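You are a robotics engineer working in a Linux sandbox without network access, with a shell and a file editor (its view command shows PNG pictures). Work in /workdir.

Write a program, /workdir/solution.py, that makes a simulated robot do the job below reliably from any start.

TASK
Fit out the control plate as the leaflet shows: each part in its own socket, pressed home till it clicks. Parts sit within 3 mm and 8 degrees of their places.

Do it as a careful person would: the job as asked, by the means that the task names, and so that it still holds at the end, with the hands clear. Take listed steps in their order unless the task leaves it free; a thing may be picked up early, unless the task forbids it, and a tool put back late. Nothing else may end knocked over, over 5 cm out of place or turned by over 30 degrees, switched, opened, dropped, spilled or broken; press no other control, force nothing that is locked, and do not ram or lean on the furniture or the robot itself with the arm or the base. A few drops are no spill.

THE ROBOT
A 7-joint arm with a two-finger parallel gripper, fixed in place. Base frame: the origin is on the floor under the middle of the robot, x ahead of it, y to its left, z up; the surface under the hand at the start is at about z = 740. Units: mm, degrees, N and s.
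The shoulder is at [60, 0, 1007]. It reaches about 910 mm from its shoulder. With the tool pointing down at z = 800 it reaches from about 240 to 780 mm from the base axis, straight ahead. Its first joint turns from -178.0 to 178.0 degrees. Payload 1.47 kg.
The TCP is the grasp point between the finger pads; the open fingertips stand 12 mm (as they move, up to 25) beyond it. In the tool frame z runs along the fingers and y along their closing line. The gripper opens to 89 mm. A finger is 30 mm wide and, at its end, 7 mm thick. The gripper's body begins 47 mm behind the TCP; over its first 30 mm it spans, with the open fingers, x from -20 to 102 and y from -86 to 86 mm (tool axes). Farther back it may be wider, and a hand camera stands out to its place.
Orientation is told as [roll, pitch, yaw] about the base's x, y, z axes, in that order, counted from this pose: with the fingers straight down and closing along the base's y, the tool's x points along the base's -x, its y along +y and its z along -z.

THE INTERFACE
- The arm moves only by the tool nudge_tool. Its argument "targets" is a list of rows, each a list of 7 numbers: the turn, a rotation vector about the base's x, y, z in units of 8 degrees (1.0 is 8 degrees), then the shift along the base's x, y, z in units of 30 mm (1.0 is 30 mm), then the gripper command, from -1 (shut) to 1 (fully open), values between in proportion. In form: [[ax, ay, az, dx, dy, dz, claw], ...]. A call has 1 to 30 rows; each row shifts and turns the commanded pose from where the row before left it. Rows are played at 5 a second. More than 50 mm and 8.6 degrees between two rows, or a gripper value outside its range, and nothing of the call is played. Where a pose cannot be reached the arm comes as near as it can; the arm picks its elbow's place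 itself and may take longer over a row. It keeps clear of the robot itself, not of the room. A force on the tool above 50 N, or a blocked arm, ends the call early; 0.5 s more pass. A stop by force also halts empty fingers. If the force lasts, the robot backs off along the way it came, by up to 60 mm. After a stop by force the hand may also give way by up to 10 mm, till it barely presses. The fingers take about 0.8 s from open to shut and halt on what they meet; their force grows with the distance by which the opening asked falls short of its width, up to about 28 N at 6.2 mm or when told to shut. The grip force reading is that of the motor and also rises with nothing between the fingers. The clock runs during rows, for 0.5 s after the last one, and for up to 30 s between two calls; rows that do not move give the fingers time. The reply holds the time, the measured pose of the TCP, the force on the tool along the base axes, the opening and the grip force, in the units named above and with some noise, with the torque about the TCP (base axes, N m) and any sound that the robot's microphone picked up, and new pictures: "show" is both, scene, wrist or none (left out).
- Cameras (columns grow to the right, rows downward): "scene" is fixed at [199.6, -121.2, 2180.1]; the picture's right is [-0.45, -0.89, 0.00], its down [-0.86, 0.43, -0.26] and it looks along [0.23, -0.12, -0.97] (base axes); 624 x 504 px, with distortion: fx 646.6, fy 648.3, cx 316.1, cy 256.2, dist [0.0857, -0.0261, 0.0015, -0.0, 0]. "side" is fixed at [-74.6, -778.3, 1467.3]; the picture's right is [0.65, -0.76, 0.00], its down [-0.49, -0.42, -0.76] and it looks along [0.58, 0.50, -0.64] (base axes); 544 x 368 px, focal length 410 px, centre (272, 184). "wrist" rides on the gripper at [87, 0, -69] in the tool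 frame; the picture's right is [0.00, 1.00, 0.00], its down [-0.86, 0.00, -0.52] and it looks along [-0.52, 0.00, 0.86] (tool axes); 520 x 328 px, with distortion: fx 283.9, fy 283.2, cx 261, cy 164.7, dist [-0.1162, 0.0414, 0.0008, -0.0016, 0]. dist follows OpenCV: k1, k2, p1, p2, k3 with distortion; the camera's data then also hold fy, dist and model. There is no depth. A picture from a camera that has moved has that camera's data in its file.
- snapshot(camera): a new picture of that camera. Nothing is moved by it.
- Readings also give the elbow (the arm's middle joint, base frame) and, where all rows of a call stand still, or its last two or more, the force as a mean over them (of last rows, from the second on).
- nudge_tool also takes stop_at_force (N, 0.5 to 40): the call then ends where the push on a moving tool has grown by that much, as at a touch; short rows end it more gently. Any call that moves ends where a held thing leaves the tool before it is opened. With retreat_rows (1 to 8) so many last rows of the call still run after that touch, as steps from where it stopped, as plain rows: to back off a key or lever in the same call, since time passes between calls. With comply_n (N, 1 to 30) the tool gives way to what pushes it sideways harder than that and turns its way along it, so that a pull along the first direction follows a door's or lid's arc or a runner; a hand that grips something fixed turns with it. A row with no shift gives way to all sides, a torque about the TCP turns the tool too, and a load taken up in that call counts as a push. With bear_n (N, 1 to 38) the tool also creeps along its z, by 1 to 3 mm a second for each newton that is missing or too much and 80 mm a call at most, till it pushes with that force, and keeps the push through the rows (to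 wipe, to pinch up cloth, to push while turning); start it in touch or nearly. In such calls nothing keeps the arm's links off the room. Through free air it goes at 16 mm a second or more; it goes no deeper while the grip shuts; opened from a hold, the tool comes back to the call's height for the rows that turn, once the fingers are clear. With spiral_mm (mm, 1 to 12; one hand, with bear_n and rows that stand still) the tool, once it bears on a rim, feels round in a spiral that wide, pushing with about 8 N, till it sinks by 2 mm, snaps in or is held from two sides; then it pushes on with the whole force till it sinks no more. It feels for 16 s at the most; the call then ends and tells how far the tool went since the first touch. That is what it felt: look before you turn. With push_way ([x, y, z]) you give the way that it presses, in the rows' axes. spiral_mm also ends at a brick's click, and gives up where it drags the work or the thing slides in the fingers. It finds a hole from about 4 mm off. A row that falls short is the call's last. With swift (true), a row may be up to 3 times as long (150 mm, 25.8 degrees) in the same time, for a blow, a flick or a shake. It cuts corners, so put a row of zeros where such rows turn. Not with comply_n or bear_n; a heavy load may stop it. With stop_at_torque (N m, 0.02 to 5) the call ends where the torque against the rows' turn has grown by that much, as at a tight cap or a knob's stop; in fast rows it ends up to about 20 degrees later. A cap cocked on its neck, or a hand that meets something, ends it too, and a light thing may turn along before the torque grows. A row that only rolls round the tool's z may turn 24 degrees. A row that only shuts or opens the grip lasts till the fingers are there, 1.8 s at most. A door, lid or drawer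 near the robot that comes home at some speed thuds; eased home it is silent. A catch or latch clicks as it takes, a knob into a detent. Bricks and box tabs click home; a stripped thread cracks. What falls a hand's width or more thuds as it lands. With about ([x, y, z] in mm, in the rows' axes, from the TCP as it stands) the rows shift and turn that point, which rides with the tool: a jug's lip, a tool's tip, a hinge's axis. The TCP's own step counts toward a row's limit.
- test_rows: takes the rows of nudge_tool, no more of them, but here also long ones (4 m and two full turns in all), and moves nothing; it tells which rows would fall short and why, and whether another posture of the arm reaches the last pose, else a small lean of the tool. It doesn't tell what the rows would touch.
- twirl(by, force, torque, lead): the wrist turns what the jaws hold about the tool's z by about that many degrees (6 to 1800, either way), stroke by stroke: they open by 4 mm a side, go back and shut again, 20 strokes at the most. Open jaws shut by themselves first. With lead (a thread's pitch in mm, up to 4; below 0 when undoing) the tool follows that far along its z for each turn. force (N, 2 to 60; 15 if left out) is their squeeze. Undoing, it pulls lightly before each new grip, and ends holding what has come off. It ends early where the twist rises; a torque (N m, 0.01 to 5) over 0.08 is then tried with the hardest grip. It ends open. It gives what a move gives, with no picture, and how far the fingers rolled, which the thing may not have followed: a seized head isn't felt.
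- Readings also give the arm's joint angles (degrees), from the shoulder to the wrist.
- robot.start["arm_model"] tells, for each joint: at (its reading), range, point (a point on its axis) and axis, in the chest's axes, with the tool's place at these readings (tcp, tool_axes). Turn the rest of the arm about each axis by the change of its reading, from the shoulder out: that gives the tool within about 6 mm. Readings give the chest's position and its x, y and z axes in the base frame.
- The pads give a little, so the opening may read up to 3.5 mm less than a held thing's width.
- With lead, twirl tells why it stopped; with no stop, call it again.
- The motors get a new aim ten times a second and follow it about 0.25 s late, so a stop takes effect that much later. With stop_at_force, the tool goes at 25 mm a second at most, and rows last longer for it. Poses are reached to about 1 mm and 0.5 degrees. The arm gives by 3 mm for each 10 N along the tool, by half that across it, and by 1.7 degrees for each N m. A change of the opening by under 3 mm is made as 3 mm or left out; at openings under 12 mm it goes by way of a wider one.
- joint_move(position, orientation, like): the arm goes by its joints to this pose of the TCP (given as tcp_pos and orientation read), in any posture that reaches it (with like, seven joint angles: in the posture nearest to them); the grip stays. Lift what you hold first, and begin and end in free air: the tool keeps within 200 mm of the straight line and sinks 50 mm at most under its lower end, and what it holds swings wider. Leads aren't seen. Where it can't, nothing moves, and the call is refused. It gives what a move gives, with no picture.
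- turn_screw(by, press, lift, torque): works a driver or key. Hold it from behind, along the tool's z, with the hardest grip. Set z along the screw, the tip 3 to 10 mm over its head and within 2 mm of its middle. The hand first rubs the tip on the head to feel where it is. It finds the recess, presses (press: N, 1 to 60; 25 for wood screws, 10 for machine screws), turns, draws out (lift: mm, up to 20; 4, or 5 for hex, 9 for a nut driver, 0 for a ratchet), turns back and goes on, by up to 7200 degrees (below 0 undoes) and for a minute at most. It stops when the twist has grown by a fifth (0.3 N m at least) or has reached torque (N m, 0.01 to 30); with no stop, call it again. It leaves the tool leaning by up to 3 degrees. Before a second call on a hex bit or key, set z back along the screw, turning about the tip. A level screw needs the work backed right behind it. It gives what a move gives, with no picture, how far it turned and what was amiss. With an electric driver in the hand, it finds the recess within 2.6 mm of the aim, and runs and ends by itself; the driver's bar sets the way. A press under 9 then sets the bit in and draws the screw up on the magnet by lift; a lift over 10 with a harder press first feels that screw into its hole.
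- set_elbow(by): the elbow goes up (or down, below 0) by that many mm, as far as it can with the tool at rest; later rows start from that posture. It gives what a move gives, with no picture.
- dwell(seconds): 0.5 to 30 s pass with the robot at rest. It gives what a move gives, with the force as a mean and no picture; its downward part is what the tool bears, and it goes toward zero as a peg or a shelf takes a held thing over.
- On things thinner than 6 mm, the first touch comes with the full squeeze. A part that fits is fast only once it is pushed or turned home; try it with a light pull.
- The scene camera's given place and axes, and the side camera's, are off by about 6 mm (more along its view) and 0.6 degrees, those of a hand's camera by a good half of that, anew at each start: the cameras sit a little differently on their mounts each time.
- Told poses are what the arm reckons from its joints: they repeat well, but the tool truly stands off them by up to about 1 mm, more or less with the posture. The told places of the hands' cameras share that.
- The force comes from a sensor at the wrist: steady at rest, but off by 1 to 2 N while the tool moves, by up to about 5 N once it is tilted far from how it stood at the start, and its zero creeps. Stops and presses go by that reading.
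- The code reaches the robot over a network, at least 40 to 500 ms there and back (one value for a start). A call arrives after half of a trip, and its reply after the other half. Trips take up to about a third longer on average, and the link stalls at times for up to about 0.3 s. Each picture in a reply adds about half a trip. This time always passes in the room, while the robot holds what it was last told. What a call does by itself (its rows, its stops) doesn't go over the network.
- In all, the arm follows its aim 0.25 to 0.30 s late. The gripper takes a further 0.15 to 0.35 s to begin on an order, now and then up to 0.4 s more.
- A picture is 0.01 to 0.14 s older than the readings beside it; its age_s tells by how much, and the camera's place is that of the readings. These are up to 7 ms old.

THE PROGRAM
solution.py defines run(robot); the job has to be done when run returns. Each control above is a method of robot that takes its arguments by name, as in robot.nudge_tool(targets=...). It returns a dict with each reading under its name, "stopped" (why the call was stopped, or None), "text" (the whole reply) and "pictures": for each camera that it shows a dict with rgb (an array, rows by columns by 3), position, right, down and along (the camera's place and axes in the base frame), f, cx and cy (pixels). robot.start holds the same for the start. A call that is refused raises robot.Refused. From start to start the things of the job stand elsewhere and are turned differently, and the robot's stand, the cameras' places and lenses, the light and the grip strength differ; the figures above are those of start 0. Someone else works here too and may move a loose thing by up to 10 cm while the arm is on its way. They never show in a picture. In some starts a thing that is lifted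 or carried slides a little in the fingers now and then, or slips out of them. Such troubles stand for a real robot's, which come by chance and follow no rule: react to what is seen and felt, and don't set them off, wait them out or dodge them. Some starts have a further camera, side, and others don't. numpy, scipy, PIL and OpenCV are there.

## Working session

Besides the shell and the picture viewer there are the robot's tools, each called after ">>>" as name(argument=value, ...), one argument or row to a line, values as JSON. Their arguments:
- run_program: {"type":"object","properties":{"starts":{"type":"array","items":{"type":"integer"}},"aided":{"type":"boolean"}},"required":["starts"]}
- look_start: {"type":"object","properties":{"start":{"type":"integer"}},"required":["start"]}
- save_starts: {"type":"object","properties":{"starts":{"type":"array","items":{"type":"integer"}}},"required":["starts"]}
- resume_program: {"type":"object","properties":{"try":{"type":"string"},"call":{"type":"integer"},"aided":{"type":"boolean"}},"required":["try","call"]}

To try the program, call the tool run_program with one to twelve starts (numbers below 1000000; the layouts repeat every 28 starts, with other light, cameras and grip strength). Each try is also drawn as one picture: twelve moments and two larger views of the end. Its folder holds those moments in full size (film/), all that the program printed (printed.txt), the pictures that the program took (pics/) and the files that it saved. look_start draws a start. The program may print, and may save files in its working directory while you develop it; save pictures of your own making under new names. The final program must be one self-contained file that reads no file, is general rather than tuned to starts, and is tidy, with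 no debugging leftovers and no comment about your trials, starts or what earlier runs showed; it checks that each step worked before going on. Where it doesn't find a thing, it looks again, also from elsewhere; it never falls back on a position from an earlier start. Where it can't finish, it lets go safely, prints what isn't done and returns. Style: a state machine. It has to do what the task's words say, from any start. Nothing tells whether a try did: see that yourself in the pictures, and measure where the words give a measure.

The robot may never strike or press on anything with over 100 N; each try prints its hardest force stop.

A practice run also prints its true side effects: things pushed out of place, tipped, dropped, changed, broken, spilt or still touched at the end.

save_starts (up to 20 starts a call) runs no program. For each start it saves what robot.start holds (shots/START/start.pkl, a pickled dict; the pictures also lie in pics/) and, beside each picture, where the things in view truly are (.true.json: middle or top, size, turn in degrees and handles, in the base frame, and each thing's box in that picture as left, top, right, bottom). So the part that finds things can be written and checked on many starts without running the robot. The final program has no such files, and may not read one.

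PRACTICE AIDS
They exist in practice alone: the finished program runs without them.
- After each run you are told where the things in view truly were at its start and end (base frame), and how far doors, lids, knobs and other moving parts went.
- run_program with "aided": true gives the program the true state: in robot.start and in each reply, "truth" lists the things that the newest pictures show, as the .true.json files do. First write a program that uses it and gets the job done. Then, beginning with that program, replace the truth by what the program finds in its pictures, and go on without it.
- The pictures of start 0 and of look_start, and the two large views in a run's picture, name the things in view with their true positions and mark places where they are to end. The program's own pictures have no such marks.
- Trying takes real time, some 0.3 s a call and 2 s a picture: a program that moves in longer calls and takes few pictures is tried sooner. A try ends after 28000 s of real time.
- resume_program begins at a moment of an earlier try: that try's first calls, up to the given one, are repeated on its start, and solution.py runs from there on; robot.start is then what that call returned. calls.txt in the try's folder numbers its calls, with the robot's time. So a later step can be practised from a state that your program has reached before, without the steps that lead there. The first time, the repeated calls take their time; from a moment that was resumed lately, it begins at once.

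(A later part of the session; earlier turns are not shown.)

```bash
cd /workdir && ls && wc -l src/*.py
```

```text
build.py
calib0.py
cd1.py
cd2.py
cl.py
col0.py
col1.py
cr3.py
crop2.py
crops.py
dv.py
ed.py
fx1.py
fx2.py
fx3.py
fx4.py
lay.py
lay2.py
lg.sh
lib.py
log.txt
mcard.py
meas.py
mfuse.py
mont.py
mount15.npy
mparts.py
mplate.py
ortho.py
pics
plate15.pkl
runs
shots
sm.py
solution.py
src
src_v1
src_v2
start0
sv.py
t.py
tfit.py
th.py
th2.py
th3.py
th4.py
tl2.py
tloc.py
topv.py
tp2.py
tplan.py
tsurvey.py
tsv2.py
x1.py
x2.py
x3.py
x4.py
x5.py
x6.py
x_common.py
x_truth.py
    94 src/a_geom.py
   158 src/b_arm.py
    82 src/c_hand.py
   126 src/d_view.py
   293 src/e_model.py
   107 src/f_things.py
   132 src/g_parts.py
   385 src/h_plan.py
   498 src/i_find.py
   539 src/z_main.py
  2414 total
```

```bash
cd /workdir && cat src/z_main.py
```

```text
# ------------------------------------------------------------------ the job

class State(enum.Enum):
    SURVEY = enum.auto()
    CALIBRATE = enum.auto()
    CHOOSE = enum.auto()
    FIND = enum.auto()
    SEARCH = enum.auto()
    PLAN = enum.auto()
    APPROACH = enum.auto()
    GRASP = enum.auto()
    CARRY = enum.auto()
    SET_DOWN = enum.auto()
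    LOST = enum.auto()
    INSERT = enum.auto()
    CHECK = enum.auto()
    PRESS = enum.auto()
    INSPECT = enum.auto()
    DONE = enum.auto()


MOST_SETBACKS = 24
MOST_SURVEYS = 24


class Job:
    """The state machine. Each state is the method of its name, and returns the next state."""

    def __init__(self, robot):
        self.arm = Arm(robot)
        pickle.dump(dict(robot.start, pictures=None), open("start.pkl", "wb"))  #dbg
        self.room = Room(self.arm.kinematics)
        self.mount, self.bench_colour, self.calibrated = np.eye(4), None, False
        self.overviews, self.surveys, self.inspections = [], 0, 0
        self.part, self.move, self.hand, self.seat = None, None, None, None
        self.aside, self.nudge = False, np.zeros(3)
        self.searches = self.dead_ends = self.misses = self.presses = 0

    def run(self):
        state = State.SURVEY
        try:
            while state is not State.DONE:
                log(int(self.arm.reply["time_s"]), f"#{self.arm.calls}", state.name, self.part.name if self.part else "")  #dbg
                state = getattr(self, state.name.lower())()
        finally:
            self.finish()

    # -------------------------------------------------------------- looking and travelling

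    def view(self, tag="", show="wrist"):
        arm = self.arm
        arm.play(arm.still(2), show=show)
        view = View(arm.pictures["wrist"], arm.tool, self.mount, self.bench_colour)
        view.screens = [(fingers_model(arm.opening), arm.tool)]
        self.bench_colour = view.bench if self.bench_colour is None else self.bench_colour
        self.dump(tag)  #dbg
        return view
    def dump(self, tag):  #dbg
        for camera, p in self.arm.pictures.items():  #dbg
            self.shots = getattr(self, "shots", 0) + 1  #dbg
            state = [(t.name, t.at, t.known, t.fitted, getattr(t, "dropped", 0)) for t in self.room.holders + self.room.parts]  #dbg
            name = f"v{self.shots:03d}_{tag}_{self.part.name if self.part else camera}.pkl".replace(" ", "-")  #dbg
            pickle.dump(dict(p, tool=self.arm.tool if camera == "wrist" else None, opening=self.arm.opening, tag=tag, truth=self.arm.reply.get("truth"), mount=self.mount, plate=self.room.plate, state=state, colour=self.bench_colour, hand=self.hand, part=self.part and self.part.name, strangers=self.room.strangers, fixed=[f.at for f in self.room.fixtures], seat=self.seat, q=self.arm.joints), open(name, "wb"))  #dbg
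        log("   v", self.shots, tag)  #dbg

    def sight(self, tag=""):
        """A new view to seek the part in: against the bench with all else masked or,
        if it was dropped, against all that it may lie on."""
        view, part, room = self.view(tag), self.part, self.room
        if part.dropped:
            return Sight(view, scenery=room.scenery(part))
        others = [thing.box() for thing in room.known(part) if thing.known and not thing.fitted]
        return Sight(view, room.fixed_boxes() + others)

    def holding(self):
        return self.hand is not None and abs(self.arm.opening - self.move.width) < 4

    def travel(self, goal):
        """Goes round and over things to a pose; tells whether it got there with what it holds."""
        arm, load, carried = self.arm, np.zeros((0, 3)), None
        if self.hand is not None:
            carried, load = self.part, self.part.load(self.hand)
        elif arm.opening < 80 and arm.tool[2, 3] > self.room.bench + 100:
            arm.grip(FULL_OPENING)
        if max(gap(arm.tool, goal)) > 12:
            route = self.room.route(arm.joints, goal, arm.opening, self.room.obstacles(carried), load)
            if route is None or carried: log("   route", self.room.way if route else "NO ROUTE")  #dbg
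            if route is None or (route[0] > 1 and not arm.rise(route[0], 25)) or not all(map(arm.swing, route[1])):
                return False
        return arm.move(goal, 25) and (carried is None or self.holding())

    def look_at(self, target, distance, spin=0, leans=(10, 25, 40, 55)):
        """Goes where the hand's camera sees a point, facing so many degrees off outward."""
        tool = self.room.viewpoint(target, distance, self.outward(target) + spin, leans)
        return tool is not None and self.travel(tool)

    def outward(self, place):
        return heading(place - self.arm.kinematics.shoulder)

    def setback(self, state, why):
        """Goes on with a state after something went amiss, unless this part has had too many tries."""
        print(f"{self.part.name}: {why}")
        self.part.setbacks += 1
        if self.part.setbacks < MOST_SETBACKS:
            return state
        self.let_go()
        return State.CHOOSE

    def let_go(self):
        """Leaves a held part on the bench, as gently as can be."""
        arm, room = self.arm, self.room
        if self.holding():
            move = Planner(room, self.part).way_down(arm.joints, self.hand, self.move.width)
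            if move:
                self.travel(room.over_goal(self.part, move) @ self.hand)
        if self.hand is not None:
            self.release_below()

    def release_below(self):
        """Lowers what may still be between the fingers till it touches, and opens them.
        The part is taken to lie below them, on the face that was lowest."""
        arm, part, room = self.arm, self.part, self.room
        arm.play(arm.still(4))
        if arm.opening > 2:
            arm.feel(shifted(arm.tool, Z * (room.bench + 22 - arm.tool[2, 3])), 3, 4)
            arm.grip(arm.opening + 12)
        at = arm.tool @ inverse(self.hand)
        rest = max(part.rests(), key=lambda rest: rest[2] @ at[2, :3])
        level = turn(Z, turn_vector(at[:3, :3] @ rest.T)[2]) @ rest
        part.at = room.resting(part.model, apply(at, part.model.middle)[:2], level)
        part.known, part.dropped, self.hand = False, True, None
        arm.rise(HOVER)

    # -------------------------------------------------------------- taking stock

    def survey(self):
        """Looks the bench over from high above, and finds the plate and the parts."""
        arm, room = self.arm, self.room
        self.surveys += 1
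        if self.surveys > MOST_SURVEYS:
            return State.DONE
        if arm.tool[2, 3] < room.bench + 250 and room.plate is not None:
            self.travel(hand_pose((400, 0, room.bench + 340), 0, 20))
        self.overviews, offset = [], 11 * (self.surveys % 3 - 1)
        for k, (azimuth, reach, lean) in enumerate(((-66, 580, 33), (-22, 580, 33), (22, 580, 33), (66, 580, 33),
                                                    (30, 390, 20), (-30, 390, 20))):
            place = arm.kinematics.shoulder * (1, 1, 0) + reach * direction(azimuth + offset) + (room.bench + 360) * Z
            arm.swing(arm.kinematics.solve(hand_pose(place, azimuth + offset, lean)))
            self.overviews.append(self.view("survey", "both" if k in (0, 3) else "wrist"))
            if "scene" in arm.pictures:
                self.overviews.append(View(arm.pictures["scene"]))
        room.chart = Chart([Sight(view) for view in self.overviews], room.bench)
        found = find_plate(room, [view for view in self.overviews if view.tool is not None])
        log("   plate", found.pose[:3, 3], heading(found.pose[:3, 0]), found.support)  #dbg
        if found.support < 0.3:
            print("the plate is not found")
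            return State.SURVEY
        unmoved = self.calibrated and np.less(gap(found.pose, room.plate), (5, 2)).all() and self.hand is None
        if not unmoved:
            room.place_plate(found.pose)
        self.take_stock()
        if not unmoved:
            return State.CALIBRATE
        return State.FIND if self.part.at is not None else self.setback(State.SEARCH, "not seen")

    def take_stock(self):
        """Enters the loose things anew from the overviews. One that they do not show keeps its old place."""
        room = self.room
        for view in self.overviews:
            if view.tool is not None:
                view.pose = view.told @ self.mount
            else:
                seen = fit(room.assembly(), room.plate, [view], (15, 15, 0.1, 0.01, 0.01, 0.7), (7, 4, 2, 1)).pose
                view.pose = room.plate @ inverse(seen) @ view.pose
        loose = [thing for thing in room.holders + room.parts
                 if not thing.fitted and (thing is not self.part or self.hand is None)]
        before = [(thing.at, thing.known) for thing in loose]
        for thing in loose:
            thing.at, thing.known = None, False
        room.chart = Chart([Sight(view) for view in self.overviews], room.bench)
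        take_stock(room, self.overviews)
        log("   stock", *[f"{t.name}:{getattr(t, 'score', 0):.2f}" for t in loose if t.at is not None and getattr(t, "score", 0) < 0.7], *[t.name + ":MISSING" for t in loose if t.at is None])  #dbg
        log("   fixtures", *[f"{f.dbg[1].support:.2f}/{f.dbg[2].support:.2f}" for f in room.fixtures], "strangers", len(room.strangers))  #dbg
        for thing, (at, known) in zip(loose, before):
            if thing.at is None:
                thing.at = at
            elif known and np.linalg.norm(apply(thing.at, thing.model.middle) - apply(at, thing.model.middle)) < 12:
                thing.at, thing.known = at, True

    def calibrate(self):
        """Measures the plate's pose and the hand camera's place from views all round the plate."""
        room, views = self.room, []
        for spin, lean in ((0, 20), (75, 15), (150, -10), (0, -10), (-75, 15), (-150, -10)):
            if self.look_at(room.plate[:3, 3], 245, spin, (lean, lean + 15, lean + 30)):
                views.append(self.view("plate"))
        mount, found = fit_mount(room.assembly(), room.plate, views, self.mount) if len(views) > 2 else (None, None)
        if found is not None: log("   calib", len(views), small_motion(mount) * [1, 1, 1, 57.3, 57.3, 57.3], found.pose[:3, 3], heading(found.pose[:3, 0]), found.support)  #dbg
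        if found is None or found.support < 0.5:
            print("the plate could not be measured")
            return State.SURVEY
        room.bench, self.mount, self.calibrated = found.pose[2, 3], mount, True
        room.place_plate(found.pose)
        self.take_stock()
        return State.CARRY if self.hand is not None else State.CHOOSE

    # -------------------------------------------------------------- finding a part

    def choose(self):
        """Takes up the next part of the leaflet. The cover does not go over a missing fuse."""
        fuses_in = all(part.fitted for part in self.room.parts if part.axis is X)
        todo = [part for part in self.room.parts if not part.fitted and part.setbacks < MOST_SETBACKS
                and (fuses_in or part.name != "fuse cover")]
        if not todo:
            return State.INSPECT
        self.part, self.aside = todo[0], False
        self.searches = self.dead_ends = self.misses = self.presses = 0
        if self.part.clicked:
            self.seat = self.part.at
            return State.PRESS
        return State.FIND if self.part.at is not None else State.SURVEY

    def find(self):
        """Looks at the part from above, and from its keyed side too unless it lies as it was put out."""
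        part, room = self.part, self.room
        if not self.look_at(apply(part.at, part.model.middle), 240):
            return self.setback(State.SEARCH, "cannot be looked at")
        sights = [self.sight("find")]
        found = locate(part, sights, room, 150)
        if part.dropped or (found.convincing and not part.stands):
            self.report(found)  #dbg
            if found.convincing:
                part.at, part.known = found.pose, False
            middle = apply(part.at, part.model.middle)
            if self.look_at(middle, 200, self.keyed_side() if found.convincing else 80, (-15, 0, 20, 45)):
                found = locate(part, sights + [self.sight("key")], room, 50 if found.convincing else 150)
        self.report(found)  #dbg
        if not found.convincing:
            return self.setback(State.SEARCH, "not where it was")
        part.at, part.known = found.pose, True
        notice_moves(room, sights[0].view, part)
        return State.PLAN
    def report(self, found):  #dbg
        m = self.part.model.middle; rival = [r.merit for r in locate.results if not same_turn(self.part, r.pose, found.pose)]  #dbg
        log("   found", apply(found.pose, m) - apply(self.part.at, m), gap(found.pose, self.part.at)[1], "up", found.pose[2, :3].round(2), found.support, found.colour, "rival", max(rival, default=0) - found.merit, "key", getattr(read_key, "margin", "")); read_key.margin = ""  #dbg

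    def keyed_side(self):
        """How many degrees off outward the side lies that tells the part's way round."""
        at = self.part.at
        outward = self.outward(at[:3, 3])
        if abs(at[2, 2]) < 0.7:
            return wrap(heading(-at[:3, 2]) - outward)
        return wrap(heading(at[:3, 1] if self.part.stands else at[:3, 0]) - outward, 180)

    def search(self):
        """Looks, in turn, round the place where the part was, over the whole bench and over the plate."""
        part, room = self.part, self.room
        self.searches += 1
        if part.at is None or self.searches % 3 == 2:
            return State.SURVEY
        part.dropped |= self.searches > 2
        places = [apply(part.at, part.model.middle)] if self.searches % 3 else apply(room.plate, [(-70, 0, 20), (70, 0, 20)])
        for place in places:
            sights = [self.sight("search") for spin in (60, -60) if self.look_at(place, 300, spin, (15, 30, 45))]
            for group in [[sight] for sight in sights] + [sights] * (part.dropped and len(sights) > 1):
                found = locate(part, group, room, 350 if self.searches % 3 else 1500)
                self.report(found)  #dbg
                if found.convincing:
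                    part.at, part.known = found.pose, False
                    return State.FIND
        return self.setback(State.SEARCH, "not found")

    # -------------------------------------------------------------- fetching it

    def plan(self):
        """Finds the part's next move. Where another part is in the way, that one is set aside first."""
        part, planner = self.part, Planner(self.room, self.part)
        self.move = planner.plan(self.arm.joints, self.aside)
        if self.move is None:
            self.dead_ends += 1
            if self.dead_ends > 5:
                part.setbacks = MOST_SETBACKS
            elif self.dead_ends > 1 and not self.aside and (blocker := planner.blocker(self.arm.joints)):
                state = self.setback(State.FIND, f"the {blocker.name} is in the way")
                self.part, self.aside = blocker, True
                return state
            return self.setback(State.SURVEY if self.dead_ends == 3 else State.FIND, "no way to take it")
        lean = lambda t: round(heading([-t[2, 2], t[2, 0]])); m = self.move  #dbg
        log("   move", self.part.at[:3, 3].round(), lean(self.part.at @ m.hand), m.opening, m.width, m.release, "fit" if m.fits else (lean(m.goal @ m.hand), m.goal[:2, 3].round()))  #dbg
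        return State.APPROACH

    def approach(self):
        """Goes over the part, and makes sure of its pose from there."""
        part, room, move = self.part, self.room, self.move
        if not self.travel(Planner(room, part).hover(part.at @ move.hand)):
            part.vain.append(part.at @ move.hand)
            return self.setback(State.FIND, "not reached")
        if self.arm.opening < 80:
            self.arm.grip(FULL_OPENING)
        sight = self.sight("approach")
        found = confirm(part, sight, room)
        self.report(found)  #dbg
        spins = range(0, 360, 180 if part.letters is not None else part.alike)
        turned = min((found.pose @ pose(rotation=turn(Z, spin)) for spin in spins), key=lambda at: gap(at, part.at)[1])
        if part.alike < 90 and part.at[2, 2] > 0.9:
            turned[:3, :3] = part.at[:3, :3]
        shift, spin = gap(turned, part.at)
        if not found.convincing or shift > 25 or spin > 25:
            part.at, part.known = found.pose if found.convincing else part.at, False
            return self.setback(State.FIND, "has moved")
        if not same_turn(part, turned, found.pose):
            part.at = found.pose
            return self.setback(State.PLAN, "stands the other way round")
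        part.at = turned
        moved = notice_moves(room, sight.view, part)
        return self.setback(State.PLAN, "things have shifted") if moved or shift > 5 or spin > 10 else State.GRASP

    def grasp(self):
        """Takes the part and lifts it a little. One that holds fast in its socket is home already."""
        arm, part, move = self.arm, self.part, self.move
        tool = part.at @ move.hand
        arm.aim_fingers(move.opening)
        arm.play(arm.rows(shifted(tool, Z * 42), 8) + arm.still(3))
        arm.feel(shifted(tool, Z * 8), 5, 7)
        if arm.feel(tool, 2, 6) and arm.tool[2, 3] > tool[2, 3] + 2:
            return self.give_up_grasp("the fingers met something")
        arm.settle(tool, 0.6)
        arm.grip(0)
        log("   grip", arm.tool[:3, 3] - tool[:3, 3], arm.opening, arm.reply["grasp_force"], arm.force)  #dbg
        if abs(arm.opening - move.width) > 3:
            arm.grip(move.opening)
            return self.give_up_grasp("not gripped as meant")
        self.hand = move.hand @ pose(apply(inverse(tool), arm.tool[:3, 3]) * (1, 0, 1))
        self.lifted = arm.reply["time_s"]  #dbg
        if not arm.feel(shifted(arm.tool, Z * LIFT), 4, 10) or not self.holding():
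            return State.CARRY if self.holding() else State.LOST
        log("   resists", arm.tool[:3, 3] - tool[:3, 3], arm.force, arm.stopped)  #dbg
        self.seat = self.room.plate @ part.seat
        if arm.tool[2, 3] > tool[2, 3] + 4 or np.linalg.norm(part.at[:3, 3] - self.seat[:3, 3]) > 2.5:
            return State.CARRY if arm.rise(10, 3) and self.holding() else State.LOST
        part.clicked = True
        return self.leave_in_socket()

    def give_up_grasp(self, why):
        self.arm.rise(HOVER)
        self.part.vain.append(self.part.at @ self.move.hand)
        self.part.known, self.part.dropped = False, True
        return self.setback(State.FIND, why)

    def goal(self):
        return self.room.plate @ self.move.goal if self.move.fits else self.move.goal

    def carry(self):
        """Takes the part over its goal, and sees how it sits in the fingers there."""
        arm, part, room, move = self.arm, self.part, self.room, self.move
        if not self.travel(room.over_goal(part, move) @ self.hand):
            return self.put_back("no way to its place") if self.holding() else State.LOST
        view = self.view("held")
        if not self.holding():
            return State.LOST
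        view.light = 0.3
        found = locate_in_hand(part, arm.tool @ inverse(self.hand), Sight(view), room, self.misses > 0)
        log("   held", small_motion(inverse(arm.tool) @ found.pose @ self.hand) * [1, 1, 1, 57.3, 57.3, 57.3], found.support, found.colour)  #dbg
        slid = sum(gap(found.pose, arm.tool @ inverse(self.hand)))
        self.hand, part.at = inverse(found.pose) @ arm.tool, found.pose
        view.screens.append((part.model, found.pose))
        view.light = 1.0
        if move.fits:
            plate = locate_plate(view, room)
            log("   plate", (plate.pose @ move.goal - self.goal())[:3, 3], gap(plate.pose, room.plate)[1], plate.support, plate.points)  #dbg
            if plate.support < 0.3:
                return self.setback(State.SURVEY, "the plate is not where it was")
            self.seat = plate.pose @ move.goal
            room.place_plate(plate.pose)
        else:
            notice_moves(room, view, part)
        entered = shifted(self.goal() @ self.hand, Z * (min(3.5, part.depth / 2) if move.fits else 0))
        if Planner(room, part).space(entered, move.release, move.width) < (-0.7 if move.fits else 1) and part.stands:
            return self.put_back("no room for the hand")
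        if slid > 9:
            return self.setback(State.CARRY, "slid in the fingers")
        return State.INSERT if move.fits else State.SET_DOWN

    def put_back(self, why):
        """Makes for a place on the bench where the part can be gripped anew."""
        move = Planner(self.room, self.part).way_down(self.arm.joints, self.hand, self.move.width)
        if move is None:
            self.release_below()
            return self.setback(State.FIND, why)
        self.move = move
        return self.setback(State.CARRY, why)

    def set_down(self):
        arm, part = self.arm, self.part
        tool = self.goal() @ self.hand
        if not arm.feel(shifted(tool, Z * 3), 3, 5):
            arm.settle(shifted(tool, Z * 3), 0.7)
            arm.feel(shifted(tool, -Z * 4), 0.7, 2.5)
        arm.ease()
        if not self.holding():
            return State.LOST
        log("   set", arm.tool[:3, 3] - tool[:3, 3], arm.force)  #dbg
        arm.grip(self.move.release)
        part.at, part.known, self.hand = self.goal(), not part.dropped, None
        arm.rise(35, 8)
        return State.CHOOSE if self.aside else State.FIND if part.dropped else State.PLAN

    def lost(self):
        log("   lost after", self.arm.reply["time_s"] - self.lifted, "height", apply(self.arm.tool @ inverse(self.hand), self.part.model.hull)[:, 2].min() - self.room.bench, "on plate", apply(inverse(self.room.plate), self.arm.tool[:3, 3]), self.arm.opening)  #dbg
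        self.release_below()
        return self.setback(State.FIND, "slipped out of the fingers")

    # -------------------------------------------------------------- fitting it

    def push_rows(self, tool):
        """Rows down to a pose and beyond. They bear a little towards the base, as the arm gives outward."""
        inward = -direction(self.outward(tool[:3, 3]))
        return self.arm.rows(tool, 1.2) + self.arm.rows(shifted(tool, 10 * (0.2 * inward - Z)), 1.2, tool)

    def insert(self):
        """Pushes the held part into its socket till it clicks. After a miss it aims a little
        aside, or feels round for the socket."""
        arm, part, clicks = self.arm, self.part, self.arm.clicks
        home = self.seat @ self.hand
        tool = shifted(home, self.nudge * (self.misses > 0) - 0.3 * direction(self.outward(home[:3, 3])))
        ready = shifted(tool, Z * (part.depth + 2.5))
        arm.move(ready, 4)
        arm.settle(ready, 0.45)
        if not self.holding():
            return State.LOST
        log("   ready", arm.tool[:3, 3] - home[:3, 3], "aim", tool[:3, 3] - home[:3, 3])  #dbg
        if self.misses % 3 == 2 and part.axis is not X:
            arm.play(arm.still(10), bear_n=part.push, spiral_mm=2.5, push_way=[0, 0, -1])
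            log("   spiral", arm.tool[:3, 3] - home[:3, 3], arm.force, arm.stopped)  #dbg
        elif not (part.depth > 12 and arm.feel(shifted(tool, Z * 5), 2.5, 6)):
            arm.play(self.push_rows(tool), stop_at_force=part.push)
        off = arm.tool[:3, 3] - home[:3, 3]
        log("   pushed", off, arm.force, arm.clicks - clicks)  #dbg
        if arm.clicks == clicks and off[2] < part.catch and self.holding():
            arm.ease()
            arm.play(self.push_rows(shifted(arm.tool, -Z * 3)), stop_at_force=part.push + 6)
            log("   again", arm.tool[:3, 3] - home[:3, 3], arm.force, arm.clicks - clicks)  #dbg
        arm.ease()
        part.clicked = arm.clicks > clicks
        if part.clicked or off[2] < part.catch or not self.holding():
            return self.leave_in_socket()
        arm.rise(part.depth + 7 - off[2], 3)
        return self.miss(off)

    def miss(self, off):
        """Chooses the next aim. A fuse can only miss lengthwise; a part that keeps missing is looked at anew."""
        part = self.part
        self.misses += 1
        if self.misses > 5:
            self.misses, part.dropped = 0, True
            return self.put_back("does not go into its socket")
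        way = -off * (1, 1, 0) if self.misses == 1 else turn(Z, 180 if part.axis is X else 100) @ self.nudge
        if part.axis is X:
            way = self.seat[:3, 0] * (self.seat[:3, 0] @ way)
        self.nudge = unit(way) * (0.7 if self.misses < 3 else 1.2)
        return self.setback(State.CARRY, "stayed on the rim of its socket")

    def leave_in_socket(self):
        self.arm.grip(self.move.release)
        self.part.at, self.part.known, self.hand, self.presses = self.seat, True, None, 0
        self.arm.rise(HOVER, 8)
        return State.CHECK

    def check(self):
        """Sees whether the part that was let go of is home."""
        part = self.part
        self.arm.grip(FULL_OPENING)
        height, lean, found = seating(part, self.seat, [Sight(self.view("check"))], self.room)
        log("   seen", height, lean, found.support, found.colour, part.clicked)  #dbg
        seen = found.support > 0.35
        if part.clicked and (self.presses or (seen and height < 2.5 and lean < 6)):
            part.fitted = True
            print(f"{part.name}: fitted")
            return State.CHOOSE
        if self.presses < 2 and (part.clicked or (seen and height < part.catch + 1)):
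            return State.PRESS
        part.known, part.dropped = False, True
        return self.setback(State.FIND, "did not go home")

    def press(self):
        """Presses the part home with the tips of the shut fingers, and feels whether its top is where it should be."""
        arm, part, clicks = self.arm, self.part, self.arm.clicks
        self.presses += 1
        planner, top = Planner(self.room, part), apply(self.seat, (*part.thumb, part.model.high[2])) + Z * tip_reach(0)
        spins = (0, 180) if part.axis is X else (0, 180, 90, -90)
        tools = [hand_pose(top, heading(self.seat[:3, 0]) + spin) for spin in spins]
        tool = min((tool for tool in tools if planner.space(tool, 0, 0) > 0), key=planner.wrist_cost, default=None)
        if tool is None or not self.travel(shifted(tool, Z * (HOVER - 10))):
            return self.setback(State.CHECK, "cannot be pressed")
        arm.grip(0)
        if not arm.feel(shifted(tool, Z * (part.catch + 3)), 4, 5):
            arm.play(self.push_rows(tool), stop_at_force=part.push + 4 * self.presses)
        height = arm.tool[2, 3] - tool[2, 3]
        log("   pressed", arm.tool[:3, 3] - tool[:3, 3], arm.force, arm.clicks - clicks)  #dbg
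        part.clicked = (part.clicked or arm.clicks > clicks) and -3.5 < height < 2
        arm.rise(HOVER - 10 - height, 6)
        return State.CHECK

    # -------------------------------------------------------------- the end

    def inspect(self):
        """Looks the plate over for parts that have come up again, to have them pressed."""
        room, self.part, sights = self.room, None, []
        self.inspections += 1
        if self.inspections > 2:
            return State.DONE
        for x, y in ((-70, 40), (70, 40), (70, -40), (-70, -40)):
            place = apply(room.plate, (x, y, 30))
            if self.look_at(place, 200, wrap(heading(room.plate[:3, 1] * y) - self.outward(place)), (-12, 0, 45, 60)):
                view = self.view("inspect")
                view.pose = room.plate @ inverse(locate_plate(view, room).pose) @ view.pose
                sights.append(Sight(view))
        doubtful = []
        for part in room.fitted():
            if sights and part.axis is not X:
                height, lean, found = seating(part, part.at, sights, room)
                log("   inspect", part.name, height, lean, found.support, found.colour)  #dbg
                doubtful += [part] * bool(height > 1.8 or lean > 5 or found.support < 0.25)
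        for part in doubtful:
            print(f"{part.name}: may have come up")
            part.fitted = False
        return State.CHOOSE if doubtful else State.DONE

    def finish(self):
        """Lets go, takes the hand clear and tells how things stand."""
        if self.room.plate is not None:
            self.let_go()
            if not self.travel(hand_pose((380, 0, self.room.bench + 260), 0)):
                self.arm.rise(80)
        left = [part.name for part in self.room.parts if not part.fitted]
        print("not done: " + ", ".join(left) if left else "all parts are fitted")


def run(robot):
    Job(robot).run()
```

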